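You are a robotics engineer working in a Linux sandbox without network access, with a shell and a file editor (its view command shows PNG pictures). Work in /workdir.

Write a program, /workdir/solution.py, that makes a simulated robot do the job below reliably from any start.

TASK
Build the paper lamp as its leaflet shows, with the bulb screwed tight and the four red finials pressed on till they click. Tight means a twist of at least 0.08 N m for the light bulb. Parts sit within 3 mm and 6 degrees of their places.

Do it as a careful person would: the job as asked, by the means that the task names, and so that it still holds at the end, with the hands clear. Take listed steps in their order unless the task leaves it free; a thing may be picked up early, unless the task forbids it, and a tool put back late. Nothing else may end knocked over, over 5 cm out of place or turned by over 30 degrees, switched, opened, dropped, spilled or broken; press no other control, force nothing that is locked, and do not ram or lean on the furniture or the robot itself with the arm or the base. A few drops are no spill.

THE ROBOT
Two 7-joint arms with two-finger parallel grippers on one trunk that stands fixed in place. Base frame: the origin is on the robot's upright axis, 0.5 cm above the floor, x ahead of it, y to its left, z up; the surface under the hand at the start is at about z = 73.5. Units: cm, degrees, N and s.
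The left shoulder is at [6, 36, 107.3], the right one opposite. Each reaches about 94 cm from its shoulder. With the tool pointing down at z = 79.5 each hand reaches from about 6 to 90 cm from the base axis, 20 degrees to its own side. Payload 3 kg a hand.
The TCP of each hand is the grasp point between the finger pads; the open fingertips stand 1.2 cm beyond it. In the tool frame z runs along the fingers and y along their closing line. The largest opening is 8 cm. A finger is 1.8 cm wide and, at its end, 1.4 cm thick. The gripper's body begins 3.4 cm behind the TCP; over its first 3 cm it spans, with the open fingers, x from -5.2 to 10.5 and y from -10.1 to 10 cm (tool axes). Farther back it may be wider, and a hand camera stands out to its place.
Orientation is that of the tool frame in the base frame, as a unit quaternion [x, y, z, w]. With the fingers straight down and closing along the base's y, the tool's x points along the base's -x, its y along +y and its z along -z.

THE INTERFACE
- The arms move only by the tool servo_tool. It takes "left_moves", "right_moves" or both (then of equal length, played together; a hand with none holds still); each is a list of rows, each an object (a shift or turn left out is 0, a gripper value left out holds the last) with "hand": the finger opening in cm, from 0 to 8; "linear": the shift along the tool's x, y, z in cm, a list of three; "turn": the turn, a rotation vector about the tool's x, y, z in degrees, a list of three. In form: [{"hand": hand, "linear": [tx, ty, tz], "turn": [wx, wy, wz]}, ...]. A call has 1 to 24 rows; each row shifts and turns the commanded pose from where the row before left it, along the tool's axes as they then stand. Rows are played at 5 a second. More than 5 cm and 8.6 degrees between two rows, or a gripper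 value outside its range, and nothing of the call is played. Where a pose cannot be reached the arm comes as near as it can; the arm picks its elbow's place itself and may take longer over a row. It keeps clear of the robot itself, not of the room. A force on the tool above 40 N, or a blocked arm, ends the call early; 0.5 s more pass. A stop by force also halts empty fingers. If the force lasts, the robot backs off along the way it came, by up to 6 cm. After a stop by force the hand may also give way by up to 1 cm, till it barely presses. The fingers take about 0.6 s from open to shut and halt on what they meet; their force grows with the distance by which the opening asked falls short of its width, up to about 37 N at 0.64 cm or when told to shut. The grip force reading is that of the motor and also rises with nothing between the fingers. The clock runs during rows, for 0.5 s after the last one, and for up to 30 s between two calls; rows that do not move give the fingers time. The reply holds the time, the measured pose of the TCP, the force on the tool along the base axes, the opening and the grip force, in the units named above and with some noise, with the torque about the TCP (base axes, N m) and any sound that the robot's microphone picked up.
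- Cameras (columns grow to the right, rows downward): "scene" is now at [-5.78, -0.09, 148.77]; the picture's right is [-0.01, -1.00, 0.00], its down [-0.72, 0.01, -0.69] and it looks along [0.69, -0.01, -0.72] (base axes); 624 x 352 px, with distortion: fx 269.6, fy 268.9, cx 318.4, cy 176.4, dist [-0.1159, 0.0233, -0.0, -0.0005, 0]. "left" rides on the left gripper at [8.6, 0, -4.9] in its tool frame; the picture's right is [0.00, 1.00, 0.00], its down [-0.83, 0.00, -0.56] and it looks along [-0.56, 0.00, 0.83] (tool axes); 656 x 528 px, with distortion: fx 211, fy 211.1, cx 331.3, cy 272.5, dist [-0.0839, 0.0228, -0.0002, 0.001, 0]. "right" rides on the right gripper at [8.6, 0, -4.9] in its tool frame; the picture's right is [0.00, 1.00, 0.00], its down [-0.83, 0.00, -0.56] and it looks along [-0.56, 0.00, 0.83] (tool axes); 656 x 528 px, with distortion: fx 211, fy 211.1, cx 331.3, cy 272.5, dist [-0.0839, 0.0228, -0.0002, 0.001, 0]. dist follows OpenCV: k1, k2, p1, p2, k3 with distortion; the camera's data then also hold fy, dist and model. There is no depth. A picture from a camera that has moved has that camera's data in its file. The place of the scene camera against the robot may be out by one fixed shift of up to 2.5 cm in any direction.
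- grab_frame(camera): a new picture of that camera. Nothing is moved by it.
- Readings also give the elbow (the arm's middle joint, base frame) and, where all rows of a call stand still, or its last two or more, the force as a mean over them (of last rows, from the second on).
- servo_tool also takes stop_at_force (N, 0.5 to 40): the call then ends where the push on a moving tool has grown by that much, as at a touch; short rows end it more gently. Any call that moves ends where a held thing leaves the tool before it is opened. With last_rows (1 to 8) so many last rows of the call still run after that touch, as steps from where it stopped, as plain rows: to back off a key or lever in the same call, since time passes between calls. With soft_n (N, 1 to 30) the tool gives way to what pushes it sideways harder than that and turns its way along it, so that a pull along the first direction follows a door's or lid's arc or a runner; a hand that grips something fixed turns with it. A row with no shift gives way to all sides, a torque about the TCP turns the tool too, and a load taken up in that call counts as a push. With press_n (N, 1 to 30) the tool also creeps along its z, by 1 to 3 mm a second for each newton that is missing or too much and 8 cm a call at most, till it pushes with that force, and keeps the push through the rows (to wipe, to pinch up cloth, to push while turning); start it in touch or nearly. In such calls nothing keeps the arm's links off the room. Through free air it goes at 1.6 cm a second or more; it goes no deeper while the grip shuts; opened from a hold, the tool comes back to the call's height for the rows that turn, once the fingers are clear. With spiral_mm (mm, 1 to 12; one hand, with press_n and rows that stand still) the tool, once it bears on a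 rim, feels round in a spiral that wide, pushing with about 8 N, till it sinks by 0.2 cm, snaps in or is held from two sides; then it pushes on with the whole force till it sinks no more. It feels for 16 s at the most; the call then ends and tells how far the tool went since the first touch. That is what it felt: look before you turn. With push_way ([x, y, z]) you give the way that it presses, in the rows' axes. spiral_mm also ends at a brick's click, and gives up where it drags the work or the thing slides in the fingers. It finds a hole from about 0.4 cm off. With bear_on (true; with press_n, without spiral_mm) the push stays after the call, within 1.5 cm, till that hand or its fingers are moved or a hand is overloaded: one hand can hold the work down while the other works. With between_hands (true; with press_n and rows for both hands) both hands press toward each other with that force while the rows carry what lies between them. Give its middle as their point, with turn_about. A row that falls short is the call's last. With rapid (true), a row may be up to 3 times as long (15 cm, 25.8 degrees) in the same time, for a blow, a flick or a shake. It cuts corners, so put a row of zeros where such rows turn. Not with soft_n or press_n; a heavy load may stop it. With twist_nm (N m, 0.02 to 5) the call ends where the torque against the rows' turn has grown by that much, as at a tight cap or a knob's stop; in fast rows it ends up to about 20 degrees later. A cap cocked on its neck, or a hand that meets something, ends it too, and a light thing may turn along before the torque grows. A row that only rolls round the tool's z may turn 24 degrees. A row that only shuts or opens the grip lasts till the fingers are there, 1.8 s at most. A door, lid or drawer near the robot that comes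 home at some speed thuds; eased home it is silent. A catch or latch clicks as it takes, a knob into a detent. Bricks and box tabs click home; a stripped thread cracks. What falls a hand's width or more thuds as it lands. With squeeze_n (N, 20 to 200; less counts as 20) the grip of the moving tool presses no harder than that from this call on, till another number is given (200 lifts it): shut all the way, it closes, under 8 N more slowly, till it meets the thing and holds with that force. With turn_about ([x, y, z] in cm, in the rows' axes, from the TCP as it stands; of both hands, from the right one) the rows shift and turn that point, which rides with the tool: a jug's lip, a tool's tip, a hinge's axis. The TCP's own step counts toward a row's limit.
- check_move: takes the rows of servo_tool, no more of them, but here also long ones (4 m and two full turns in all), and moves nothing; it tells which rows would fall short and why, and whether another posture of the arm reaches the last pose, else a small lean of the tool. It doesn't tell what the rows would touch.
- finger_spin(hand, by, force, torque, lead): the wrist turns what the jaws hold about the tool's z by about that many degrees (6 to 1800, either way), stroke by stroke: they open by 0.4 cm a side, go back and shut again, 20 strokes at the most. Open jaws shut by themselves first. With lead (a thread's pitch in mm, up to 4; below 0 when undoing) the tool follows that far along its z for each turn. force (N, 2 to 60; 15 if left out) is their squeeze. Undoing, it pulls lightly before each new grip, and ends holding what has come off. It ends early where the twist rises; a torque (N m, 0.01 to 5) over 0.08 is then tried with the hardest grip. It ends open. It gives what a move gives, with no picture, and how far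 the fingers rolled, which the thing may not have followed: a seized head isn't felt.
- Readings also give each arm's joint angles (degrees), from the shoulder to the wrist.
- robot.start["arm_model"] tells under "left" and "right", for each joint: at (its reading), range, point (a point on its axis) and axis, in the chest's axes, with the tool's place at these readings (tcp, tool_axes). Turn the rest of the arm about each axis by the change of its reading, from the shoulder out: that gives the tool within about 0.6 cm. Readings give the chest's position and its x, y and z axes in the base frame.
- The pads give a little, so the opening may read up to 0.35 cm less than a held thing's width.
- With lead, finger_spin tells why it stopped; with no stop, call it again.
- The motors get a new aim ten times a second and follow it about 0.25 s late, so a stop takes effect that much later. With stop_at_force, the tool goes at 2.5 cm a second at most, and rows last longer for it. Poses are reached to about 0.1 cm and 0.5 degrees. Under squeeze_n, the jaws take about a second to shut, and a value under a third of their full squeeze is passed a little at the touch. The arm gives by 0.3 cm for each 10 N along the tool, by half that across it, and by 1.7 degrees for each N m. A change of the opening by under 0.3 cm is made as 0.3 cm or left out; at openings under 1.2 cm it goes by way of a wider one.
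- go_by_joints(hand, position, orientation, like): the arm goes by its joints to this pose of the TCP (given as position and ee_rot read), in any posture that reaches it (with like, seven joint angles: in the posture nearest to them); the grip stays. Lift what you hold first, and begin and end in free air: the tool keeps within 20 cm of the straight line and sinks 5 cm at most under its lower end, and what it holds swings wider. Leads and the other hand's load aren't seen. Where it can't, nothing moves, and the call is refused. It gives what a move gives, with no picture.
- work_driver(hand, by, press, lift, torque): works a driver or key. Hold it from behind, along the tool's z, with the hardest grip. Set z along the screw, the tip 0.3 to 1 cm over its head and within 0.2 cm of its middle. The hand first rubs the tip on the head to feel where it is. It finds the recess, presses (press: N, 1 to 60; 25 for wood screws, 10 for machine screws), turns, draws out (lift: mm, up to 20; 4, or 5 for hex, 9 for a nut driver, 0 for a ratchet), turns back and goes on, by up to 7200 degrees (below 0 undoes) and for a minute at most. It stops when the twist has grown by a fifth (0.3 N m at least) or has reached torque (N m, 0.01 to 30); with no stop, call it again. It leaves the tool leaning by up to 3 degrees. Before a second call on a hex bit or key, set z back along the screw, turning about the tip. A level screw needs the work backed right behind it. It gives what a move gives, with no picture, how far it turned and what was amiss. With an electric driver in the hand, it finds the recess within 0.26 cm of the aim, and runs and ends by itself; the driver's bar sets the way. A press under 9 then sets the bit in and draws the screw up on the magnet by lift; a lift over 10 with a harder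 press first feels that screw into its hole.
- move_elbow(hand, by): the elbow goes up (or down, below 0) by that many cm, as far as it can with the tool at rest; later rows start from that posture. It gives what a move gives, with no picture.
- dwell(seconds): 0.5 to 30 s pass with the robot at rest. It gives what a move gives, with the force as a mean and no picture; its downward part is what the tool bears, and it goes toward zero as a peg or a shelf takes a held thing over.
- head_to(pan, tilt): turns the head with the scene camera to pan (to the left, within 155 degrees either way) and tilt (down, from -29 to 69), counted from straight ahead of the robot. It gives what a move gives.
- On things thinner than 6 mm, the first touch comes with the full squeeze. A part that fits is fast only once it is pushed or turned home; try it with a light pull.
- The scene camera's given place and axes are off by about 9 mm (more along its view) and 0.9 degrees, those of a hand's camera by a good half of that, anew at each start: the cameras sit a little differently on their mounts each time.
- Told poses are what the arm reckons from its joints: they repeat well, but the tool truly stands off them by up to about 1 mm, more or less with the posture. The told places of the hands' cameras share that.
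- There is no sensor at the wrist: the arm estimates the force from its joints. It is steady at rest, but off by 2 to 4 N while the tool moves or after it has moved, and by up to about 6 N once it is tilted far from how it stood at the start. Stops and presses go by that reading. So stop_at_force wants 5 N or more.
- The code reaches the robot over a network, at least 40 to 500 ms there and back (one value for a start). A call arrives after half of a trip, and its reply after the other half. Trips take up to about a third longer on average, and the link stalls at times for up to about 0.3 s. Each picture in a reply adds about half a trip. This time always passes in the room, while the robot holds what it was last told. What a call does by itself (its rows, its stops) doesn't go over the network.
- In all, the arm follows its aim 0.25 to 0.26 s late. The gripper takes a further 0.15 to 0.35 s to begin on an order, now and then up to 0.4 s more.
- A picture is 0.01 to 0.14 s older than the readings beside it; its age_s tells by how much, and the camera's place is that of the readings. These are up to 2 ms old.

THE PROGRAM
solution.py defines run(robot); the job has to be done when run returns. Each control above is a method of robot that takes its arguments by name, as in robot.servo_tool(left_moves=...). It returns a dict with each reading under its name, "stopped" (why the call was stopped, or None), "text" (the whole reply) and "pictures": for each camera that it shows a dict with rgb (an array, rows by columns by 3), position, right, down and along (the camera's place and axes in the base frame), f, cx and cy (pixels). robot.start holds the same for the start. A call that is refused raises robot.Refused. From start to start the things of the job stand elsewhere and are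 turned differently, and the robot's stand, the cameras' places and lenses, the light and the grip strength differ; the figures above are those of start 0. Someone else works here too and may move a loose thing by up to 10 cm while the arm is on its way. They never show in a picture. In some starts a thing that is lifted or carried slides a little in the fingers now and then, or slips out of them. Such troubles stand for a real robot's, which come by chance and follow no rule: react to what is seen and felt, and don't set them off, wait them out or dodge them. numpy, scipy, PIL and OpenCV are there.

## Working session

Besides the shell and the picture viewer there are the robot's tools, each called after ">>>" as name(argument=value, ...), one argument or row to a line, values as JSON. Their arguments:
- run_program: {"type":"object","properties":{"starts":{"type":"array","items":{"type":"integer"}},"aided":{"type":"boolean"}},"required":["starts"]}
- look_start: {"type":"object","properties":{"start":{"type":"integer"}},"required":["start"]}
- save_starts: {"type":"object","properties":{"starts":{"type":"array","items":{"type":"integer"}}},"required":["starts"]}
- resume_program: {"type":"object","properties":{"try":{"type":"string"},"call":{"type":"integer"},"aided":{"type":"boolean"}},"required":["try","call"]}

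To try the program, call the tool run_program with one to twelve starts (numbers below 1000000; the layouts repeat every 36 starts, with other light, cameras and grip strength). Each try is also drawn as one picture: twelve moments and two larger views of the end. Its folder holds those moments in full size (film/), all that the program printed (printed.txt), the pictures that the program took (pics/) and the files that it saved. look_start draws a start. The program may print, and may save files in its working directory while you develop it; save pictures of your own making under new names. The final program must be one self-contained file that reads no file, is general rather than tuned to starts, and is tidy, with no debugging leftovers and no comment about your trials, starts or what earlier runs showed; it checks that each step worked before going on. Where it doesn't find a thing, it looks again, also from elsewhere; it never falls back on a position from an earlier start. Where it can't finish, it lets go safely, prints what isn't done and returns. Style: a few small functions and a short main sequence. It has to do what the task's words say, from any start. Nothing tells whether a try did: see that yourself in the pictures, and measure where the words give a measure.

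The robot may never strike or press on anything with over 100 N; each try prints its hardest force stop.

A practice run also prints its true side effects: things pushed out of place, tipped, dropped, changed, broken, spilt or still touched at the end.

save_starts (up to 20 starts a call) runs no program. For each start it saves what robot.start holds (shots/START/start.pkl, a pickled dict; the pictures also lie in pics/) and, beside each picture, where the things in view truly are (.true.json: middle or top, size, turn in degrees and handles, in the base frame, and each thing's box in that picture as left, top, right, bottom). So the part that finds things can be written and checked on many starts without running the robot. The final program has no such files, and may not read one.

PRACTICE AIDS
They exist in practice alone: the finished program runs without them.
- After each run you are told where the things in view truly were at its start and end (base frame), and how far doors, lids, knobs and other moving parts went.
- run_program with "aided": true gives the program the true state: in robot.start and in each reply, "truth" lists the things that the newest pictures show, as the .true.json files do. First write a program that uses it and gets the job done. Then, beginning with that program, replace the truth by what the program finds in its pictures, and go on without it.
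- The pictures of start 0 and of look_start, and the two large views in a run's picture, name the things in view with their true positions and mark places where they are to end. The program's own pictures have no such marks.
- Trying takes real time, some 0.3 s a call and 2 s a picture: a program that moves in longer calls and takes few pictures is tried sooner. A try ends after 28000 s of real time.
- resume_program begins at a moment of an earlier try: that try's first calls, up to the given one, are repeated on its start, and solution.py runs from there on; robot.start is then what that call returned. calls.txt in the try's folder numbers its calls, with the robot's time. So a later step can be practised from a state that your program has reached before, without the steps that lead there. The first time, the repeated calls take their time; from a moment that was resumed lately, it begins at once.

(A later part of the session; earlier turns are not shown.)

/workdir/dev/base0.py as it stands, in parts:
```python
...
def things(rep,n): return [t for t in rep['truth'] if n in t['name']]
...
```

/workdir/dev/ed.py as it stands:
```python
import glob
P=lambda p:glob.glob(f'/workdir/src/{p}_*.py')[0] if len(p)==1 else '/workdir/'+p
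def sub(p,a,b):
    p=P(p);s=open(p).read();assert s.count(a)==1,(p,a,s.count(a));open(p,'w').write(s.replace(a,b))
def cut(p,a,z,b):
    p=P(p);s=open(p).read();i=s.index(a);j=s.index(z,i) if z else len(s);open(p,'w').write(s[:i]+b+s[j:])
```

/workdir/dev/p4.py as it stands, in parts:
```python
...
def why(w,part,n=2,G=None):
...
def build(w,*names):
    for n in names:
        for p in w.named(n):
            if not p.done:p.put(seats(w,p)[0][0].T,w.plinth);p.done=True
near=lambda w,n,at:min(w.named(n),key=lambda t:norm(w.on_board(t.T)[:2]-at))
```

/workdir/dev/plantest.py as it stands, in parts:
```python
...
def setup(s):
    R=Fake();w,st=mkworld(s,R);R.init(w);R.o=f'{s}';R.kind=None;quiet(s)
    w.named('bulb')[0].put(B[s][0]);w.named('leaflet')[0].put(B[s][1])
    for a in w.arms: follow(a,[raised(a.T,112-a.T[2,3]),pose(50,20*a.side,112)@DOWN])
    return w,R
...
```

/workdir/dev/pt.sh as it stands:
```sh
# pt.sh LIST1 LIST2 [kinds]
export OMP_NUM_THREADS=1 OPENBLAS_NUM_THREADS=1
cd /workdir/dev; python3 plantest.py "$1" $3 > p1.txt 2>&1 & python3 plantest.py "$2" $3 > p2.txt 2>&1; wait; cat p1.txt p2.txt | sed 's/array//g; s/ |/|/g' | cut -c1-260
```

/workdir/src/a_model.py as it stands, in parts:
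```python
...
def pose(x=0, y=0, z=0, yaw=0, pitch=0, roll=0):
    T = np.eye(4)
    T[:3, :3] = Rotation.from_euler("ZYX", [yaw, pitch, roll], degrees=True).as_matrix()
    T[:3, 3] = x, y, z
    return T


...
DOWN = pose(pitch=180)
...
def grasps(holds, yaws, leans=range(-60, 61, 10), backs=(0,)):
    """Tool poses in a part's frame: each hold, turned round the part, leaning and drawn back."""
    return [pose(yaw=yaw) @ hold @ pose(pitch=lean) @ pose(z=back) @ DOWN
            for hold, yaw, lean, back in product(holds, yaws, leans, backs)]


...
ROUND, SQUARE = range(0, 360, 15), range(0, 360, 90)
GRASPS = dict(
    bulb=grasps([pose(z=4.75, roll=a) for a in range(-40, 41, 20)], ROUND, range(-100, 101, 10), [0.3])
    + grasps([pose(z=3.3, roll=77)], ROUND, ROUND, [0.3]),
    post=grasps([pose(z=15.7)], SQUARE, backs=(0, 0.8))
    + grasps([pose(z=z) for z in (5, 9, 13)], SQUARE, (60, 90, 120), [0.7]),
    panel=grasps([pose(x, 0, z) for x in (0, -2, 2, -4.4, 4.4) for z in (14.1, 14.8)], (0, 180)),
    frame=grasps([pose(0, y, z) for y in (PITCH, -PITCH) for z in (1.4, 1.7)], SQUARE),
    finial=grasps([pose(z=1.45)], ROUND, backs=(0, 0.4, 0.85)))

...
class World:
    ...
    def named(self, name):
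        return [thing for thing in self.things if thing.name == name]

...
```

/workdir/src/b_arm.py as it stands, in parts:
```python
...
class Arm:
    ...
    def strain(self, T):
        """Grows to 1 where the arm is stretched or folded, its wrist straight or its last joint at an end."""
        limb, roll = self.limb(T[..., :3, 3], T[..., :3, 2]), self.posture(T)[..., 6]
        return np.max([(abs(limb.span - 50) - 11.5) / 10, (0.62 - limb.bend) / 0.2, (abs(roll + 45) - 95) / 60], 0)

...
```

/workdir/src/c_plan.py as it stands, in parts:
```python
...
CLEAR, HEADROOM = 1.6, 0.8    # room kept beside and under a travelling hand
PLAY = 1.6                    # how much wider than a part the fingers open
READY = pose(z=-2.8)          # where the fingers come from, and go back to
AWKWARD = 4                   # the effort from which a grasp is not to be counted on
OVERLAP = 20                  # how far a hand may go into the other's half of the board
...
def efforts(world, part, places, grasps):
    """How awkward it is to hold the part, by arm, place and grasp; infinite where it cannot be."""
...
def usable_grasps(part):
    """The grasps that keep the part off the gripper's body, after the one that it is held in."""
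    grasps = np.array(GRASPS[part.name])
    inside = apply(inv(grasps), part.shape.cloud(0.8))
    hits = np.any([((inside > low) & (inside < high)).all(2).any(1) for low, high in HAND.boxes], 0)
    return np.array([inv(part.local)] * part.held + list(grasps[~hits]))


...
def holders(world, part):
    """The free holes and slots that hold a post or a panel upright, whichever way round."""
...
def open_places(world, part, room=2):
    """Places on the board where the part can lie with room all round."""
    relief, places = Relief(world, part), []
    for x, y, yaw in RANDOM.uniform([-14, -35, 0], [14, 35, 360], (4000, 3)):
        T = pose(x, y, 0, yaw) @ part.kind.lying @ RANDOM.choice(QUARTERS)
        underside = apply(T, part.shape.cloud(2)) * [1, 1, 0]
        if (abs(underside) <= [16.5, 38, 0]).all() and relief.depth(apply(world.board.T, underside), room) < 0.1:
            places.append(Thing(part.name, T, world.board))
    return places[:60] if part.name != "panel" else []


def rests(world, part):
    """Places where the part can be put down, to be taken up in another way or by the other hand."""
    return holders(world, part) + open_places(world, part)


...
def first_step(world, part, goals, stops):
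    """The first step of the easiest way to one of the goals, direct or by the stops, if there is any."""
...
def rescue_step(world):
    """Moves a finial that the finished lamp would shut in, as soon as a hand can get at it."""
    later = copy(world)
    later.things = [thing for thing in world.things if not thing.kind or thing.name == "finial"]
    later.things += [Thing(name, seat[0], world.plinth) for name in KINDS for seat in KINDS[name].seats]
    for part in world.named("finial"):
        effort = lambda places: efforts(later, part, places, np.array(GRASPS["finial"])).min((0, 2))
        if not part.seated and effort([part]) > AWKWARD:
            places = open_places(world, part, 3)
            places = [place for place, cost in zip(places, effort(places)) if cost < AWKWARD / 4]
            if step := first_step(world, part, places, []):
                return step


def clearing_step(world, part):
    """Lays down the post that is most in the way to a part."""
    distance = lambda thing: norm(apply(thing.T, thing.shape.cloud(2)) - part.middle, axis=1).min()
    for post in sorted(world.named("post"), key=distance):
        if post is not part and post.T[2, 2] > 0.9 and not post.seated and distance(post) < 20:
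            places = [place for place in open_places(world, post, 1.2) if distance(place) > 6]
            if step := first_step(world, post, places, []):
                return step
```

```bash
cd /workdir/dev && python3 - <<'E'
from ed import *
sub('a','finial=grasps([pose(z=1.45)], ROUND, backs=(0, 0.4, 0.85)))','finial=grasps([pose(x, 0, 1.45) for x in (0, -0.5, 0.5)], ROUND, backs=(0, 0.4, 0.85)))')
sub('c','PLAY = 1.6  ','PLAY = 1.1  ')
E
cat > p7.py <<'E'
from p4 import *
for s,at in [(0,(13,-18)),(12,(9,-10)),(16,(14,-3))]:
    w,R=setup(s);f=near(w,'finial',at);print(s,end='');why(w,f,1)
    build(w,'bulb','post','panel','frame');print(' built',end='');why(w,f,1)
for s in (8,12):
    w,R=setup(s);P=w.named('post');K=w.things
    for i in (3,2,1):
        p=P[i];G=usable_grasps(p);O=open_places(w,p,1.2);C=efforts(w,p,[p]+O,G);ln=np.degrees(np.arccos(-G[:,2,2].clip(-1,1))).round()
        print(s,i,len(O),'pick',sorted(set(ln[np.isfinite(C[0,0])].tolist())),'lay',dict(zip(*[x.tolist() for x in np.unique(np.tile(ln,(len(O),1))[np.isfinite(C[0,1:])],return_counts=True)])),'both',np.isfinite(C[0,0]+C[0,1:]).any(1).sum())
        why(w,p,1,G[(ln>39)&(ln<51)])
        w.things.remove(p)
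E
python3 p7.py | sed 's/  */ /g'
```

```text
0 r ok0 tips0.2 hand11.6 ready9.1 [-5.2 1.7 -4.4] x,z [ 0.8 -0.34 0.5 0.46 -0.2 -0.87] span 69.2,67.2 bend 0.57,0.68 roll -123
 built r ok1 x,z [-0.75 -0.56 -0.34 0.27 0.2 -0.94] span 71.3,70.9 bend 0.80,0.80 roll -40
12 r ok0 tips0.5 hand0.9 [11.1 -2.2 -4.1] x,z [-0.31 0.94 -0.17 0.05 -0.17 -0.98] span 65.6,65.0 bend 0.86,0.91 roll 100
 built r ok0 hand1.5 [11.1 -0.73 -4.1 ] x,z [ 0.05 -0.86 -0.5 -0.03 0.5 -0.87] span 64.4,63.8 bend 0.67,0.81 roll -109
16 r ok5 x,z [-1. 0.04 -0. 0. -0. -1. ] span 61.0,60.5 bend 0.78,0.81 roll 30
 built r ok0 hand10.2 arm0.1 ready7.7 [ 7.5 -2.2 -4.1] x,z [-0.83 0.26 0.5 -0.48 0.15 -0.87] span 69.4,69.7 bend 0.95,0.89 roll 33
8 3 60 pick [0.0, 10.0, 20.0, 30.0, 40.0] lay {40.0: 3, 50.0: 8, 60.0: 13, 90.0: 34, 120.0: 25} both 2
 l ok4 x,z [-0. 0.77 -0.64 0. -0.64 -0.77] span 67.8,67.8 bend 0.76,0.76 roll -113
8 2 60 pick [0.0, 10.0, 20.0, 30.0, 40.0, 50.0, 60.0] lay {40.0: 3, 50.0: 5, 60.0: 14, 90.0: 38, 120.0: 37} both 1
 l ok8 x,z [-0. -0.64 0.77 -0. -0.77 -0.64] span 67.6,67.6 bend 0.63,0.63 roll 65
8 1 60 pick [0.0, 10.0, 20.0, 30.0, 40.0, 50.0, 60.0] lay {40.0: 5, 50.0: 8, 60.0: 22, 90.0: 48, 120.0: 29} both 4
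 l ok8 x,z [-0. -0.77 0.64 -0. -0.64 -0.77] span 67.2,67.2 bend 0.71,0.72 roll 73
12 3 60 pick [0.0, 10.0, 20.0, 30.0, 40.0, 50.0] lay {50.0: 1, 60.0: 2, 90.0: 15, 120.0: 6} both 0
 l ok6 x,z [-0. 0.64 -0.77 0. -0.77 -0.64] span 68.9,68.8 bend 0.64,0.65 roll -114
12 2 60 pick [0.0, 10.0, 20.0, 30.0, 40.0, 50.0, 60.0] lay {60.0: 1, 90.0: 21, 120.0: 12} both 0
 l ok8 x,z [-0. -0.64 0.77 -0. -0.77 -0.64] span 68.3,68.3 bend 0.62,0.63 roll 68
12 1 60 pick [0.0, 10.0, 20.0, 30.0, 40.0, 50.0, 60.0] lay {60.0: 1, 90.0: 10, 120.0: 12} both 1
 l ok8 x,z [-0. -0.77 0.64 -0. -0.64 -0.77] span 68.2,68.2 bend 0.72,0.73 roll 76
```

```bash
cd /workdir/dev && python3 - <<'E'
from ed import *
sub('a','for x in (0, -0.5, 0.5)], ROUND, backs=(0, 0.4, 0.85)))','for x in (0, -0.5, 0.5)], range(0, 360, 10), range(-60, 61, 5), (0, 0.85)))')
sub('a','''    return [pose(yaw=yaw) @ hold @ pose(pitch=lean) @ pose(z=back) @ DOWN
            for hold, yaw, lean, back in product(holds, yaws, leans, backs)]''','''    turned = [pose(yaw=yaw) @ hold for hold, yaw in product(holds, yaws)]
    leaning = [pose(pitch=lean) @ pose(z=back) @ DOWN for lean, back in product(leans, backs)]
    return [a @ b for a, b in product(turned, leaning)]''')
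sub('b','(abs(roll + 45) - 95) / 60','(abs(roll + 45) - 102) / 60')
sub('c','''    return places[:60] if part.name != "panel" else []''','''    return places''')
sub('c','''holders(world, part) + open_places(world, part)''','''holders(world, part) + (open_places(world, part)[:70] if part.name != "panel" else [])''')
cut('c','    for part in world.named("finial"):\n        effort','def clearing_step','''    for part in world.named("finial"):
        effort = lambda when, places: efforts(when, part, places, np.array(GRASPS["finial"])).min((0, 2))
        if not part.seated and effort(later, [part]) > effort(world, [part]) + AWKWARD:
            places = open_places(world, part, 3)[:50]
            places = [place for place, cost in zip(places, effort(later, places)) if cost < AWKWARD / 2]
            if step := first_step(world, part, places, []):
                return step


''')
sub('c',"AWKWARD = 4                   # the effort from which a grasp is not to be counted on","AWKWARD = 3                   # the extra effort that it is worth moving a part to avoid")
E
timeout 570 sh pt.sh "[0,8,9,12]" "[16,24,26,29,31]"
```

```text
0|bu l17/60|po l0 l0 l0 l0|pa r10 r10 r10 r10|fr l0|fi r5 l0 r30 r0|| ey45 j46 d0.7 n22 65s
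8|po r40/50* l40/50* FAIL(bu:lb to its seat [([24., 27.])]) l10 l30 l50/40 l0* l40/50* l0|pa r0 r0 r0 r0|fr l0|fi r0 r5 r0 r25|| ey46 j56 d3.1 n14 99s
9|bu r27/53s20|po l30 l10 l10 l0|pa r10 r20 r10 FAIL(pa:el to its seat [([  6., -33.])])|fr l0|fi r30 l10 r0 r5|| ey45 j35 d0.6 n17 58s
12|po r50/40* FAIL(bu:lb to its seat [([19., 35.])]) l20 l30 l10 FAIL(po:st to its seat [([ -7., -32.])])|pa r20 r10 r0 r0|fr l0|fi r10 r5 r0 FAIL(fi:al to its seat [([  9., -10.])])|| ey42 j43 d1.2 n19 119s
16|fi r0*|bu r36/40|po r10 l20 l0 l0|pa r10 r0 r0 r0|fr l0|fi r5 r0 r20 r10|| ey41 j38 d0.9 n13 84s
24|bu r37/30|po l20 l20 l20* l30 FAIL(po:st to its seat [([11., 33.])])|pa r10 r10|fi r20*|pa r10 FAIL(pa:el to its seat [([  6., -33.])])|fr l10|fi r10 r10 r0 r0|| ey49 j39 d0.7 n21 transfer>pick>reach>travel>go[-9. 30. 17.][49. 48. 42.] tcp[-6. 40. 11.] sh46
26|po l50/40*|bu l34/44s20|po l0 l0 l0 l30/60* l0|pa r10 r0 r0 r0|fr l10|fi r15 r5 r5 r5|| ey48 j37 d0.7 n8 transfer>pick>reach>travel>go[-15. 28.  4.][40. 41. 48.] tcp[12. 36. 20.] sh36 79s
29|fi r5*|bu l10s40* l26/50|po l0 l0 l0 l0|pa r0 r0 r0 r0|fr l0|fi r10 r10 r0|| ey43 j39 d0.6 n9 78s
31|bu r36/40|po r0 l30 l10 l10|pa r0 r0 r0|fi r20*|pa r0|fr l0|fi l10 r10 r10 r25|| ey44 j41 d0.9 n16 98s
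```

```bash
cd /workdir && wc -l src/*.py dev/*.py && cat src/a_model.py src/b_arm.py
```

```text
   267 src/a_model.py
   140 src/b_arm.py
   249 src/c_plan.py
   220 src/d_see.py
   100 src/e_find.py
   228 src/f_handle.py
    44 dev/ba.py
    40 dev/base0.py
    10 dev/build.py
    38 dev/col.py
     7 dev/e1.py
     3 dev/e10.py
    12 dev/e11.py
    13 dev/e2.py
    16 dev/e3.py
     7 dev/e4.py
    12 dev/e5.py
    25 dev/e6.py
    13 dev/e7.py
     9 dev/e8.py
    12 dev/e9.py
     6 dev/ed.py
    23 dev/er.py
    21 dev/ev.py
    28 dev/fv.py
    13 dev/g1.py
    77 dev/geo.py
    19 dev/h1.py
    27 dev/kin.py
    29 dev/lay.py
    11 dev/m1.py
    27 dev/m2.py
    24 dev/m3.py
    11 dev/m4.py
    23 dev/m5.py
    12 dev/m6.py
     4 dev/m7.py
    31 dev/mk.py
    14 dev/mont.py
    21 dev/off.py
    14 dev/p3.py
    18 dev/p4.py
     6 dev/p5.py
    12 dev/p6.py
    11 dev/p7.py
    85 dev/plantest.py
    25 dev/s1.py
    12 dev/s2.py
     4 dev/s3.py
    11 dev/s4.py
    29 dev/s5.py
    18 dev/sh1.py
    11 dev/sl.py
    23 dev/t_collect.py
    22 dev/t_fine.py
    13 dev/t_gb.py
    17 dev/t_grid.py
    15 dev/t_x.py
    62 dev/tail.py
    17 dev/truth.py
     9 dev/v1.py
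  2320 total
"""Builds the paper lamp on its plinth: bulb, four posts, four panels, top frame, four finials.

Every thing has a known shape and a pose that is fitted to the hand cameras' pictures. The same
shapes tell which grasps and ways are clear. Poses are 4 x 4 matrices; units are cm and degrees.
"""
import re
from collections import namedtuple
from copy import copy
from functools import cache
from itertools import product

import cv2
import numpy as np
from numpy.linalg import inv, norm
from scipy.spatial import KDTree
from scipy.spatial.transform import Rotation

RANDOM = np.random.default_rng(0)


class Trouble(Exception):
    """A step did not work."""


# ---------------------------------------------------------------- poses

def pose(x=0, y=0, z=0, yaw=0, pitch=0, roll=0):
    T = np.eye(4)
    T[:3, :3] = Rotation.from_euler("ZYX", [yaw, pitch, roll], degrees=True).as_matrix()
    T[:3, 3] = x, y, z
    return T


def apply(T, points):
    return np.asarray(points) @ T[..., :3, :3].swapaxes(-1, -2) + T[..., None, :3, 3]


def raised(T, height):
    T = T.copy()
    T[..., 2, 3] += height
    return T


def between(a, b, share):
    change = inv(a) @ b
    part = pose(*share * change[:3, 3])
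    part[:3, :3] = Rotation.from_rotvec(share * turn_of(change), degrees=True).as_matrix()
    return a @ part


def turn_of(T):
    return Rotation.from_matrix(T[:3, :3]).as_rotvec(degrees=True)


def unit(v):
    return v / (norm(v, axis=-1, keepdims=True) + 1e-12)


def dot(a, b):
    return (a * b).sum(-1)


def across(v, axis):
    """The direction nearest to v that is square to the axis."""
    return unit(v - dot(v, unit(axis))[..., None] * unit(axis))


UP = np.array([0, 0, 1])
DOWN = pose(pitch=180)
QUARTERS = [pose(yaw=a) for a in (0, 90, 180, 270)]


# ---------------------------------------------------------------- shapes

class Shape:
    """Boxes that block and hide; sharp edges (point, direction, weight); round skin (point, normal)."""

    def __init__(self):
        self.boxes, self.edges, self.skin = [], np.zeros((0, 7)), np.zeros((0, 6))

    def solid(self, half_x, half_y, low, high, x=0, y=0):
        self.boxes.append(np.array([[x - half_x, y - half_y, low], [x + half_x, y + half_y, high]]))
        return self

    def line(self, a, b):
        way = np.subtract(b, a)
        steps = np.linspace(0, 1, 2 * int(norm(way) / 0.2) + 3)[1::2, None]
        weight = min(1, 3 / norm(way))
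        self.edges = np.r_[self.edges, np.c_[a + steps * way, 0 * steps + [*unit(way), weight]]]

    def outline(self, corners, *levels):
        for a, b in zip(corners, np.roll(corners, 1, 0)):
            for z in levels:
                self.line([*a, z], [*b, z])
            if len(levels) > 1:
                self.line([*a, levels[0]], [*a, levels[1]])
        return self

    def box(self, half_x, half_y, low, high, x=0, y=0):
        self.outline(rectangle(half_x, half_y, x, y), low, high)
        return self.solid(half_x, half_y, low, high, x, y)

    def turned(self, heights, radii):
        slants = np.arctan2(-np.diff(radii), np.diff(heights))
        knots = np.c_[np.repeat(radii, 2)[1:-1], np.repeat(heights, 2)[1:-1], np.repeat(slants, 2)]
        r, z, slant = np.concatenate([np.linspace(a, b, int(norm(b - a) / 0.08) + 1, endpoint=False)
                                      for a, b in zip(knots, knots[1:])]).T
        out, up = np.cos(slant), np.sin(slant)
        self.skin = np.concatenate([np.c_[x * r, y * r, z, x * out, y * out, up] for x, y in circle(1, count=72)])
        return self

    @cache
    def cloud(self, gap):
        """Points all over the boxes, at most gap apart."""
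        axes = [[np.linspace(a, b, int((b - a) / gap) + 2) for a, b in box.T] for box in self.boxes]
        return np.array([p for box, grid in zip(self.boxes, axes) for p in product(*grid)
                         if (p == box).any()])


def rectangle(half_x, half_y, x=0, y=0):
    return np.array([[1, 1], [-1, 1], [-1, -1], [1, -1]]) * [half_x, half_y] + [x, y]


def circle(radius, x=0, y=0, count=32):
    angles = np.arange(count) * 2 * np.pi / count
    return np.c_[x + radius * np.cos(angles), y + radius * np.sin(angles)]


@cache
def fingers(opening):
    shape = Shape()
    for side in (1, -1):
        shape.solid(0.9, 0.7, -0.6, 1.2, y=side * (opening / 2 + 0.7))
        shape.solid(1.05, 1.3, -3.7, -1.2, y=side * (opening / 2 + 1.3))
    return shape


def kit_shapes():
    board = Shape().box(17, 38, TABLE, 0).box(2.4, 12.4, 0, 1.5, 11.5, 23.7)
    board.box(0.7, 10.95, 0, 1.6, 2.5, -24.9).box(0.7, 10.95, 0, 1.6, 9.5, -24.9)
    board.solid(1.8, 1.8, 0, 1.6, -5, 13.5).outline(circle(1.8, -5, 13.5), 1.6)
    plinth = Shape().box(9, 9, 0, 1.36).box(8.4, 8.4, 1.36, 3.2).solid(1.5, 1.5, 3.2, 5.16)
    plinth.outline(circle(0.87), 5.16).outline(circle(1.62), 5.16)
    frame = Shape().outline(rectangle(7.8, 7.8), 0, 1.4).outline(rectangle(4.6, 4.6), 0, 1.4)
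    for x, y in rectangle(PITCH, PITCH):
        plinth.outline(rectangle(0.735, 0.735, x, y), 3.2)
        frame.outline(circle(0.52, x, y), 1.4)
    for side in (PITCH, -PITCH):
        frame.solid(1.6, 7.8, 0, 1.4, x=side).solid(7.8, 1.6, 0, 1.4, y=side)
    groove = [[1.2, -1.2], [1.2, -0.38], [0.7, -0.38], [0.7, 0.38], [1.2, 0.38]]
    post = Shape().box(0.7, 0.7, 0, 1.4).solid(0.4, 0.4, 16.4, 18.9)
    for half_x, half_y, x, y in [(0.95, 0.95, -0.25, -0.25), (0.41, 0.41, 0.79, 0.79),
                                 (1.2, 0.41, 0, -0.79), (0.41, 1.2, -0.79, 0)]:
        post.solid(half_x, half_y, 1.4, 16.4, x, y)
    post.outline([[-1.2, -1.2], *groove, [1.2, 1.2], *np.flip(groove)], 1.4, 16.4)
    post.turned([16.4, 18.6, 18.9], [0.45, 0.45, 0.27])
    bulb = Shape().solid(0.8, 0.8, 0, 3.2).solid(1.5, 1.5, 3.2, 6.3)
    bulb.turned([0, 0.15, 1.75, 1.85, 2.8, 4, 4.7, 5.5, 6.23, 6.58],
                [0, 0.7, 0.75, 0.85, 1.12, 1.75, 1.84, 1.72, 1.17, 0])
    finial = Shape().solid(1, 1, 0, 2.4)
    finial.turned([0, 0.03, 1.35, 1.7, 2, 2.25, 2.4, 2.5], [0.9, 1.05, 1.09, 1, 0.83, 0.58, 0.3, 0])
    leaflet = Shape().outline(rectangle(14.85, 21, x=14.85), 0)
    for x in np.arange(1.5, 30, 3):
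        leaflet.solid(1.6, 21.5, -1, 0, x=x)
    return dict(board=board, plinth=plinth, frame=frame, post=post, bulb=bulb, finial=finial,
                panel=Shape().box(5.45, 0.3, 0, 14.9), leaflet=leaflet,
                wall=Shape().solid(70, 5, 0, 100, y=WALL + 5))


def grasps(holds, yaws, leans=range(-60, 61, 10), backs=(0,)):
    """Tool poses in a part's frame: each hold, turned round the part, leaning and drawn back."""
    turned = [pose(yaw=yaw) @ hold for hold, yaw in product(holds, yaws)]
    leaning = [pose(pitch=lean) @ pose(z=back) @ DOWN for lean, back in product(leans, backs)]
    return [a @ b for a, b in product(turned, leaning)]


TABLE = -0.9    # the table's top, from the board's top
WALL = 59       # the wall on the left, from the board's middle
PITCH = 6.2     # from the lamp's middle to a post's, along either side
SHAPES = kit_shapes()
HAND = (Shape().solid(2.3, 10.4, -7, -3.6).solid(3.2, 10.4, -11, -7).solid(1.1, 1.7, -8, -4.4, x=-4.1)
        .solid(4.5, 9, -20, -11.5))
HAND_POINTS = np.r_[HAND.cloud(2), Shape().solid(1.8, 2.2, -9, -4.1, x=9.3).cloud(2)]
ROUND, SQUARE = range(0, 360, 15), range(0, 360, 90)

GRASPS = dict(
    bulb=grasps([pose(z=4.75, roll=a) for a in range(-40, 41, 20)], ROUND, range(-100, 101, 10), [0.3])
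    + grasps([pose(z=3.3, roll=77)], ROUND, ROUND, [0.3]),
    post=grasps([pose(z=15.7)], SQUARE, backs=(0, 0.8))
    + grasps([pose(z=z) for z in (5, 9, 13)], SQUARE, (60, 90, 120), [0.7]),
    panel=grasps([pose(x, 0, z) for x in (0, -2, 2, -4.4, 4.4) for z in (14.1, 14.8)], (0, 180)),
    frame=grasps([pose(0, y, z) for y in (PITCH, -PITCH) for z in (1.4, 1.7)], SQUARE),
    finial=grasps([pose(x, 0, 1.45) for x in (0, -0.5, 0.5)], range(0, 360, 10), range(-60, 61, 5), (0, 0.85)))

# The parts in the leaflet's order. A part's origin is the end that goes in first, over `depth` cm.
# Each seat lists its equivalent poses on the plinth; `lying` is how the part lies on the board.
Kind = namedtuple("Kind", "width squeeze middle depth lying seats")
KINDS = dict(
    bulb=Kind(3.6, 20, 4.75, 0.8, pose(z=1.83, pitch=76.5) @ pose(z=-4.75),
              [[pose(z=4.45, yaw=a) for a in ROUND[::2]]]),
    post=Kind(2.4, 200, 8.9, 1.4, pose(-8.9, 0, 1.2, pitch=90),
              [[q @ pose(-PITCH, -PITCH, 1.8)] for q in QUARTERS]),
    panel=Kind(0.58, 200, 7.45, 15, pose(7.45, 0, 0.3, -90, 0, 90),
               [[q @ pose(0, PITCH, 3.2, a) for a in (0, 180)] for q in QUARTERS]),
    frame=Kind(3.2, 200, 0.7, 2.5, pose(), [[raised(q, 18.2) for q in QUARTERS]]),
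    finial=Kind(2.1, 200, 1.2, 0.9, pose(),
                [[q @ pose(PITCH, PITCH, 19.8, a) for a in ROUND[::2]] for q in QUARTERS]))
RACKS = dict(post=[pose(11.5, 14.4 + 6.2 * i, 0.1) for i in range(4)],
             panel=[pose(6, -16.5 - 5.6 * i) for i in range(4)])


class Thing:
    """A shape, or a place for one, that rides on a base: the board, the plinth, a hand or none."""

    def __init__(self, name, local, base=None):
        self.name, self.shape, self.kind = name, SHAPES[name], KINDS.get(name)
        self.local, self.base = local, base
        self.lost = self.done = False

    @property
    def T(self):
        return self.base.T @ self.local if self.base else self.local

    @property
    def middle(self):
        return self.T[:3, 3] + self.T[:3, 2] * (self.kind.middle if self.kind else 0)

    @property
    def held(self):
        return isinstance(self.base, Arm)

    @property
    def seated(self):
        return bool(self.base) and self.base.name == "plinth"

    def width(self, grasp):
        """How wide it is between the jaws; only the bulb is ever taken end to end."""
        return np.where(abs(grasp[..., 2, 1]) > 0.9, 6.5, self.kind.width)

    def put(self, T, base=None):
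        self.local, self.base = inv(base.T) @ T if base else T, base

    def pivot(self):
        """The frame in which its pose is corrected: the hand's, or a level one at its foot or middle."""
        if self.held:
            return self.base.T
        (_, x, _, _), (_, y, _, _), (_, _, upright, _) = self.T[:3]
        return pose(*self.T[:3, 3] if upright > 0.99 else self.middle, np.degrees(np.arctan2(-x, y)))


class World:
    """The arms, and the things as they were last seen."""

    def __init__(self, robot):
        reading, self.sounds = dict(robot.start), set()
        self.arms = [Arm(robot, reading, self.sounds, name, side) for name, side in (("left", 1), ("right", -1))]
        self.board, self.plinth = Thing("board", pose(60, 0, 75)), Thing("plinth", pose(60, 0, 75))
        self.things = [self.board, Thing("wall", pose(), self.board)]
        self.things += [Thing(name, T, self.board) for name in RACKS for T in RACKS[name]]

    def named(self, name):
        return [thing for thing in self.things if thing.name == name]

    def on_board(self, T):
        return (inv(self.board.T) @ T)[..., :3, 3]


# ---------------------------------------------------------------- arms

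UPPER_ARM, FOREARM = 32.7, 39.3
UNDERARM = np.array([(*point, side) for side in range(-9, 10, 3)
                     for point in [*circle(5.2, count=12)[4:8], *product(range(0, 30, 3), [5.2])]])
Limb = namedtuple("Limb", "wrist elbow inward span bend")    # inward: from the tool's axis to the wrist


class Arm:
    def __init__(self, robot, reading, sounds, name, side):
        self.robot, self.reading, self.sounds, self.name, self.side = robot, reading, sounds, name, side
        self.shoulder = np.array([6, 36 * side, 107.3])
        self.load, self.opening, self.parked = None, self.width, False
        self.aim, self.readings = self.T, 1
        self.told_mount = inv(self.T) @ camera_pose(reading["pictures"][name])
        self.mount = self.told_mount

    @property
    def T(self):
        T = pose(*self.reading[self.name + "_position"])
        T[:3, :3] = Rotation.from_quat(self.reading[self.name + "_ee_rot"]).as_matrix()
        return T

    @property
    def width(self):
        return self.reading[self.name + "_grip_width"]

    @property
    def joints(self):
        return self.reading[self.name + "_joint angles"]

    def limb(self, position, axis):
        """How the arm stands, with its elbow upright, for a tool's position and pointing axis."""
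        hub, bend = position - 20.7 * axis, 1
        back = self.shoulder - hub + 20 * UP
        for _ in range(3):
            inward = across(back, axis)
            wrist = hub + 8.8 * inward
            out = wrist - self.shoulder
            span = norm(out, axis=-1, keepdims=True)
            along = ((span ** 2 + UPPER_ARM ** 2 - FOREARM ** 2) / (2 * span)).clip(-UPPER_ARM, UPPER_ARM)
            elbow = self.shoulder + along * unit(out) + np.sqrt(UPPER_ARM ** 2 - along ** 2) * across(UP, out)
            over = across(UP + unit(out * [1, 1, 0]), elbow - wrist)
            back, bend = unit(elbow - wrist) + 0.2 * over, np.minimum(bend, -dot(axis, over))
        return Limb(wrist, elbow, inward, span[..., 0], bend)

    def posture(self, T):
        """Position, pointing axis and last joint's angle: what changes evenly in a move."""
        inward = self.limb(T[..., :3, 3], T[..., :3, 2]).inward
        roll = self.side * np.degrees(np.arctan2(dot(inward, T[..., :3, 1]), dot(inward, T[..., :3, 0])))
        return np.concatenate([T[..., :3, 3], T[..., :3, 2], ((roll + 225) % 360 - 225)[..., None]], -1)

    def tool(self, posture):
        position, axis = posture[..., :3], unit(posture[..., 3:6])
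        inward, roll = self.limb(position, axis).inward, np.radians(self.side * posture[..., 6:])
        x = np.cos(roll) * inward - np.sin(roll) * np.cross(axis, inward)
        T = np.tile(np.eye(4), (*x.shape[:-1], 1, 1))
        T[..., :3, :] = np.stack([x, np.cross(axis, x), axis, position], -1)
        return T

    def strain(self, T):
        """Grows to 1 where the arm is stretched or folded, its wrist straight or its last joint at an end."""
        limb, roll = self.limb(T[..., :3, 3], T[..., :3, 2]), self.posture(T)[..., 6]
        return np.max([(abs(limb.span - 50) - 11.5) / 10, (0.62 - limb.bend) / 0.2, (abs(roll + 45) - 102) / 60], 0)

    def forearm(self, T):
        """Points under the wrist and the forearm, and round the elbow."""
        wrist, elbow, inward, _, _ = self.limb(T[..., :3, 3], T[..., :3, 2])
        back, hinge = unit(elbow - 8 * UP - wrist), np.cross(T[..., :3, 2], inward)
        under = wrist[..., None, :] + UNDERARM @ np.stack([back, unit(np.cross(back, hinge)), hinge], -2)
        return np.concatenate([under, elbow[..., None, :] + np.c_[circle(10.5, count=12), [0] * 12]], -2)

    def tips(self):
        """Points on the fingers and on what they hold, in the tool's frame."""
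        points = fingers(self.opening).cloud(1)
        return np.r_[points, apply(self.load.local, self.load.shape.cloud(1.5))] if self.load else points

    def call(self, control, **arguments):
        """Rows go on from the commanded pose; this keeps track of it, averaging over the readings."""
        try:
            reply = getattr(self.robot, control)(**arguments)
        except self.robot.Refused as refusal:
            self.aim = self.T
            raise Trouble(f"the {self.name} arm refuses: {refusal}") from None
        self.reading.update(reply)
        self.sounds.update(re.findall(r"\w+", str(reply.get("heard", ""))))
        miss = inv(self.aim) @ self.T
        followed = not reply["stopped"] and norm(miss[:3, 3]) < 0.3 and norm(turn_of(miss)) < 1.2
        self.readings = min(self.readings + 1, 5) if followed and control == "servo_tool" else 1
        self.aim = between(self.aim, self.T, 1 / self.readings)
        self.check_load()
        return reply

    def check_load(self):
        part = self.load
        if part and abs(self.width - self.opening) > 0.1 + 0.25 * self.opening ** 0.5:
            part.put(part.T)
            part.lost, self.load = True, None
            self.grip(max(self.opening, self.width) + PLAY)
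            raise Trouble(f"the {part.name} is not in the {self.name} hand")

    def play(self, poses, **options):
        """One row for each pose."""
        for start in range(0, len(poses), 24):
            rows = []
            for T in poses[start:start + 24]:
                change, self.aim = inv(self.aim) @ T, T
                rows.append(dict(linear=change[:3, 3].tolist(), turn=turn_of(change).tolist()))
            reply = self.call("servo_tool", **{self.name + "_moves": rows}, **options)
            if reply["stopped"] or not np.allclose(self.aim, T, atol=[0.005] * 3 + [0.2]):
                break
        return reply

    def move(self, *poses, step=4.6, **options):
        """Goes straight from pose to pose, in rows of at most step cm."""
        path = []
        for a, b in zip((self.aim, *poses), poses):
            count = int(max(norm((b - a)[:3, 3]) / step, norm(turn_of(inv(a) @ b)) / 8.2)) + 1
            path += [between(a, b, (i + 1) / count) for i in range(count)]
        return self.play(path + path[-1:], **options)

    def grip(self, opening, squeeze=200):
        self.call("servo_tool", **{self.name + "_moves": [dict(hand=float(min(opening, 8)))]}, squeeze_n=squeeze)
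        self.opening = self.width

    def look(self):
        """A new view. Its camera pose also tells the tool's pose, more finely than the readings."""
        picture = self.robot.grab_frame(camera=self.name)["pictures"][self.name]
        T = camera_pose(picture) @ inv(self.told_mount)
        self.reading[self.name + "_position"] = T[:3, 3]
        self.reading[self.name + "_ee_rot"] = Rotation.from_matrix(T[:3, :3]).as_quat()
        return View(self, picture)


def camera_pose(picture):
    T = np.eye(4)
    T[:3] = np.transpose([picture[key] for key in ("right", "down", "along", "position")])
    return T
```

```bash
cd /workdir && cat src/c_plan.py
```

```text
# ---------------------------------------------------------------- planning

CLEAR, HEADROOM = 1.6, 0.8    # room kept beside and under a travelling hand
PLAY = 1.1                    # how much wider than a part the fingers open
READY = pose(z=-2.8)          # where the fingers come from, and go back to
AWKWARD = 3                   # the extra effort that it is worth moving a part to avoid
OVERLAP = 20                  # how far a hand may go into the other's half of the board


class Relief:
    """The heights of all things but one, to tell where a hand has room."""
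    CELL, CORNER, SIZE = 0.2, np.array([0, -90]), np.array([650, 900])

    def __init__(self, world, without=None):
        self.heights = np.full(self.SIZE, world.board.T[2, 3] + TABLE, np.float32)
        self.widened = {}
        boxes = [apply(thing.T, list(product(*box.T)))
                 for thing in world.things if thing is not without for box in thing.shape.boxes]
        for corners in sorted(boxes, key=lambda c: c[:, 2].max()):
            hull = cv2.convexHull(np.stack(self.cells(corners)[::-1], 1))
            cv2.fillConvexPoly(self.heights, hull, corners[:, 2].max())

    def cells(self, points):
        return tuple(np.clip((points[..., i] - self.CORNER[i]) / self.CELL + 0.5, 0, self.SIZE[i] - 1)
                     .astype(np.int32) for i in (0, 1))

    def depth(self, points, margin):
        """How far a set of points has to rise to clear everything within margin of it."""
        size = 2 * round(margin / self.CELL) + 1
        if size not in self.widened:
            disc = cv2.getStructuringElement(cv2.MORPH_ELLIPSE, (size, size))
            self.widened[size] = cv2.dilate(self.heights, disc)
        return (self.widened[size][self.cells(points)] - points[..., 2]).max(-1)

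    def rise(self, arm, T, tips, margin):
        """The same for tool poses T: for the tips (fingers and load), the hand and the forearm."""
        return np.max([self.depth(apply(T, tips), margin),
                       self.depth(apply(T, HAND_POINTS), margin + 0.4),
                       self.depth(arm.forearm(T), CLEAR)], 0)

    def above(self, arm, T, tips, least=0, margin=CLEAR):
        """The tool poses straight over T from which it is safe to travel."""
        return raised(T, np.maximum(self.rise(arm, T, tips, margin) + HEADROOM + 0.05, least))


def route(world, arm, goal):
    """Tool poses from here to straight over the goal, round whatever is in the way."""
    relief, tips = Relief(world, arm.load), arm.tips()
    first, last = (arm.posture(relief.above(arm, T, tips)) for T in (arm.T, goal))
    tries = [np.array([first, last])]
    for size in np.linspace(2, 30, 400):
        vias = np.array([first, last])
        vias += RANDOM.uniform(0, 1, (2, 1)) ** 3 * (vias[::-1] - vias)
        vias[:, :3] += size * RANDOM.uniform([-1, -0.6, -0.2], [0.2, 0.6, 1], (2, 3))
        vias[:, 3:6] = unit(vias[:, 3:6] - size / 5 * RANDOM.uniform(0, 1, (2, 1)) ** 3 * UP)
        tries.append(np.array([first, *vias, last]))
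    rows = lambda path: abs(np.diff(path, axis=0) / [4, 4, 4, 0.14, 0.14, 0.14, 8]).max(1)
    for path in sorted(tries, key=lambda path: rows(path).sum() + len(path)):
        legs = [arm.tool(np.linspace(a, b, 4 * int(n) + 5))
                for a, b, n in zip(path, path[1:], rows(path))]
        if all((arm.strain(leg[1:]) < 1).all() and (relief.rise(arm, leg, tips, CLEAR) < -HEADROOM).all()
               for leg in legs):
            return [legs[0][0]] + [T for leg in legs for T in leg[4::4]]
    raise Trouble(f"the {arm.name} hand has no clear way")


def follow(arm, poses):
    if arm.move(*poses)["stopped"] or norm(arm.T[:3, 3] - poses[-1][:3, 3]) > 1.5:
        raise Trouble(f"the {arm.name} hand was stopped on its way")


def easy_pose(world, arm, T):
    """A pose like T that the arm reaches with ease, clear of the trunk and of all things."""
    postures = np.tile(arm.posture(T), (500, 1))
    postures[:, :2] += np.linspace(0, 40, 500)[:, None] * unit(RANDOM.normal(size=(500, 2)))
    postures[:, 6] = postures[:, 6].clip(-185, 95)
    poses = Relief(world, arm.load).above(arm, arm.tool(postures), arm.tips())
    easy = (arm.strain(poses) < 0.8) & (apply(poses, [[0, 0, -20]])[:, 0, 0] > 32)
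    easy &= arm.side * world.on_board(poses)[:, 1] > -OVERLAP
    if not easy.any():
        raise Trouble(f"the {arm.name} hand has no room there")
    return poses[easy.argmax()]


def straighten(arm):
    """Sets the elbow upright, or a little inward, where it has drifted aside."""
    _, lift, twist, *others = arm.joints
    wanted = -10 * np.sign(lift)
    if abs(twist - wanted) * min(abs(lift) / 20, 1) > 18:
        x, y, _ = arm.limb(arm.aim[:3, 3], arm.aim[:3, 2]).wrist - arm.shoulder
        arm.call("go_by_joints", hand=arm.name, position=arm.aim[:3, 3].tolist(),
                 orientation=Rotation.from_matrix(arm.aim[:3, :3]).as_quat().tolist(),
                 like=[-arm.side * np.degrees(np.arctan2(y, x)) - wanted / 2, lift, wanted, *others])


def go(world, arm, goal):
    poses = route(world, arm, goal)
    for stretch in np.array_split(poses, len(poses) // 9 + 1):
        follow(arm, stretch)
        straighten(arm)


def park(world, arm):
    """Takes a hand to its end of the board."""
    go(world, arm, easy_pose(world, arm, world.board.T @ pose(-2, 42 * arm.side, 32, 90 * arm.side) @ DOWN))
    arm.parked = True


def travel(world, arm, goal):
    """Takes the hand to the clear place over the goal, with the other hand out of its way."""
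    for other in world.arms:
        if other is not arm and not other.parked:
            park(world, other)
    arm.parked = False
    go(world, arm, goal)


def overlook(world, arm, T):
    travel(world, arm, easy_pose(world, arm, T @ DOWN))
    return arm.look()


def efforts(world, part, places, grasps):
    """How awkward it is to hold the part, by arm, place and grasp; infinite where it cannot be."""
    relief, body, shut = Relief(world, part), part.shape.cloud(1.5), fingers(0.01).cloud(1)
    opened = shut + np.sign(shut) * [0, 0.5, 0] * (part.width(grasps) + PLAY)[:, None, None]
    costs = np.full((2, len(places), len(grasps)), np.inf)
    for (a, arm), (p, place) in product(enumerate(world.arms), enumerate(places)):
        T = place.T @ grasps
        some = np.flatnonzero((T[:, 2, 2] < -0.45) & (abs(T[:, 2, 1]) < 0.45) & (arm.strain(T) < 1)
                              & (arm.side * world.on_board(place.T)[1] > -OVERLAP))
        some = some[relief.rise(arm, T[some], opened[some], 0.2) < -0.1]
        T, ready, tips = T[some], T[some] @ READY, opened[some]
        lift = relief.depth(apply(place.T, body), CLEAR) + HEADROOM
        strain = np.maximum(arm.strain(relief.above(arm, T, tips, lift)), arm.strain(relief.above(arm, ready, tips)))
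        cost = 6 * (1 + T[:, 2, 2]) + 4 * abs(T[:, 2, 1]) + 2 * strain.clip(0) ** 4
        cost += 1.5 * (relief.rise(arm, T, tips, 0.8) > -0.1)
        costs[a, p, some] = np.where((relief.rise(arm, ready, tips, 0.2) < 0) & (strain < 0.96), cost, np.inf)
    return costs + 0.3 * abs(grasps[:, :3, 3]).sum(1) + 8 * grasps[:, 2, 1] ** 2


def easiest(world, part, holds):
    """The hand and the hold that come at a standing part with the most ease."""
    holds = np.array(holds)
    costs = efforts(world, part, [part], holds)[:, 0]
    costs += [abs(arm.posture(part.T @ holds)[:, 6] + 45) / 200 + arm.parked for arm in world.arms]
    if np.isinf(costs.min()):
        raise Trouble(f"no hand can get over the {part.name}")
    a, h = np.unravel_index(costs.argmin(), costs.shape)
    return world.arms[a], holds[h]


def usable_grasps(part):
    """The grasps that keep the part off the gripper's body, after the one that it is held in."""
    grasps = np.array(GRASPS[part.name])
    inside = apply(inv(grasps), part.shape.cloud(0.8))
    hits = np.any([((inside > low) & (inside < high)).all(2).any(1) for low, high in HAND.boxes], 0)
    return np.array([inv(part.local)] * part.held + list(grasps[~hits]))


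def vacant(world, place, part):
    return all(norm(thing.middle - place.middle) > 1.8 for thing in world.named(part.name) if thing is not part)


def seats(world, part):
    """The free seats for a part, the farthest first; each is a list of equivalent places."""
    places = [[Thing(part.name, T, world.plinth) for T in seat] for seat in part.kind.seats]
    return sorted((seat for seat in places if vacant(world, seat[0], part)), key=lambda seat: -seat[0].T[0, 3])


def holders(world, part):
    """The free holes and slots that hold a post or a panel upright, whichever way round."""
    if part.name not in RACKS:
        return []
    poses = [(T, world.board) for T in RACKS[part.name]] + [(seat[0], world.plinth) for seat in part.kind.seats]
    turns = QUARTERS if part.name == "post" else QUARTERS[::2]
    places = [Thing(part.name, T @ turn, base) for (T, base), turn in product(poses, turns)]
    return [place for place in places if vacant(world, place, part)]


def open_places(world, part, room=2):
    """Places on the board where the part can lie with room all round."""
    relief, places = Relief(world, part), []
    for x, y, yaw in RANDOM.uniform([-14, -35, 0], [14, 35, 360], (4000, 3)):
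        T = pose(x, y, 0, yaw) @ part.kind.lying @ RANDOM.choice(QUARTERS)
        underside = apply(T, part.shape.cloud(2)) * [1, 1, 0]
        if (abs(underside) <= [16.5, 38, 0]).all() and relief.depth(apply(world.board.T, underside), room) < 0.1:
            places.append(Thing(part.name, T, world.board))
    return places


def rests(world, part):
    """Places where the part can be put down, to be taken up in another way or by the other hand."""
    return holders(world, part) + (open_places(world, part)[:70] if part.name != "panel" else [])


Step = namedtuple("Step", "arm part grasp place")


def first_step(world, part, goals, stops):
    """The first step of the easiest way to one of the goals, direct or by the stops, if there is any."""
    places, grasps = [part] + stops + goals, usable_grasps(part)
    costs = efforts(world, part, places, grasps)
    if part.held:
        costs[:, 0] = np.inf
        costs[world.arms.index(part.base), 0, 0] = 0
    hops = np.array([(costs[:, [i]] + costs).min((0, 2)) for i in range(1 + len(stops))]) + 8
    hops += [5 * (place.T[2, 2] < 0.9) for place in places]
    togo = np.array([0 if place in goals else np.inf for place in places])
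    for _ in range(2):
        togo[1:len(hops)] = (hops[1:] + togo).min(1)
    p = np.argmin(hops[0] + togo)
    a, g = np.unravel_index(np.argmin(costs[:, 0] + costs[:, p]), costs[:, 0].shape)
    return Step(world.arms[a], part, grasps[g], places[p]) if p else None


def seating_step(world, parts):
    """The next step in filling the farthest free seat, with the nearest part that can go there."""
    parts = sorted(parts, key=lambda part: norm((part.middle - world.plinth.middle)[:2]))
    for rank, relay, part in product(range(4), (False, True), parts):
        for seat in seats(world, part)[rank:rank + 1]:
            if step := first_step(world, part, seat, rests(world, part) if relay else []):
                return step


def rescue_step(world):
    """Moves a finial that the finished lamp would shut in, as soon as a hand can get at it."""
    later = copy(world)
    later.things = [thing for thing in world.things if not thing.kind or thing.name == "finial"]
    later.things += [Thing(name, seat[0], world.plinth) for name in KINDS for seat in KINDS[name].seats]
    for part in world.named("finial"):
        effort = lambda when, places: efforts(when, part, places, np.array(GRASPS["finial"])).min((0, 2))
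        if not part.seated and effort(later, [part]) > effort(world, [part]) + AWKWARD:
            places = open_places(world, part, 3)[:50]
            places = [place for place, cost in zip(places, effort(later, places)) if cost < AWKWARD / 2]
            if step := first_step(world, part, places, []):
                return step


def clearing_step(world, part):
    """Lays down the post that is most in the way to a part."""
    distance = lambda thing: norm(apply(thing.T, thing.shape.cloud(2)) - part.middle, axis=1).min()
    for post in sorted(world.named("post"), key=distance):
        if post is not part and post.T[2, 2] > 0.9 and not post.seated and distance(post) < 20:
            places = [place for place in open_places(world, post, 1.2) if distance(place) > 6]
            if step := first_step(world, post, places, []):
                return step
```

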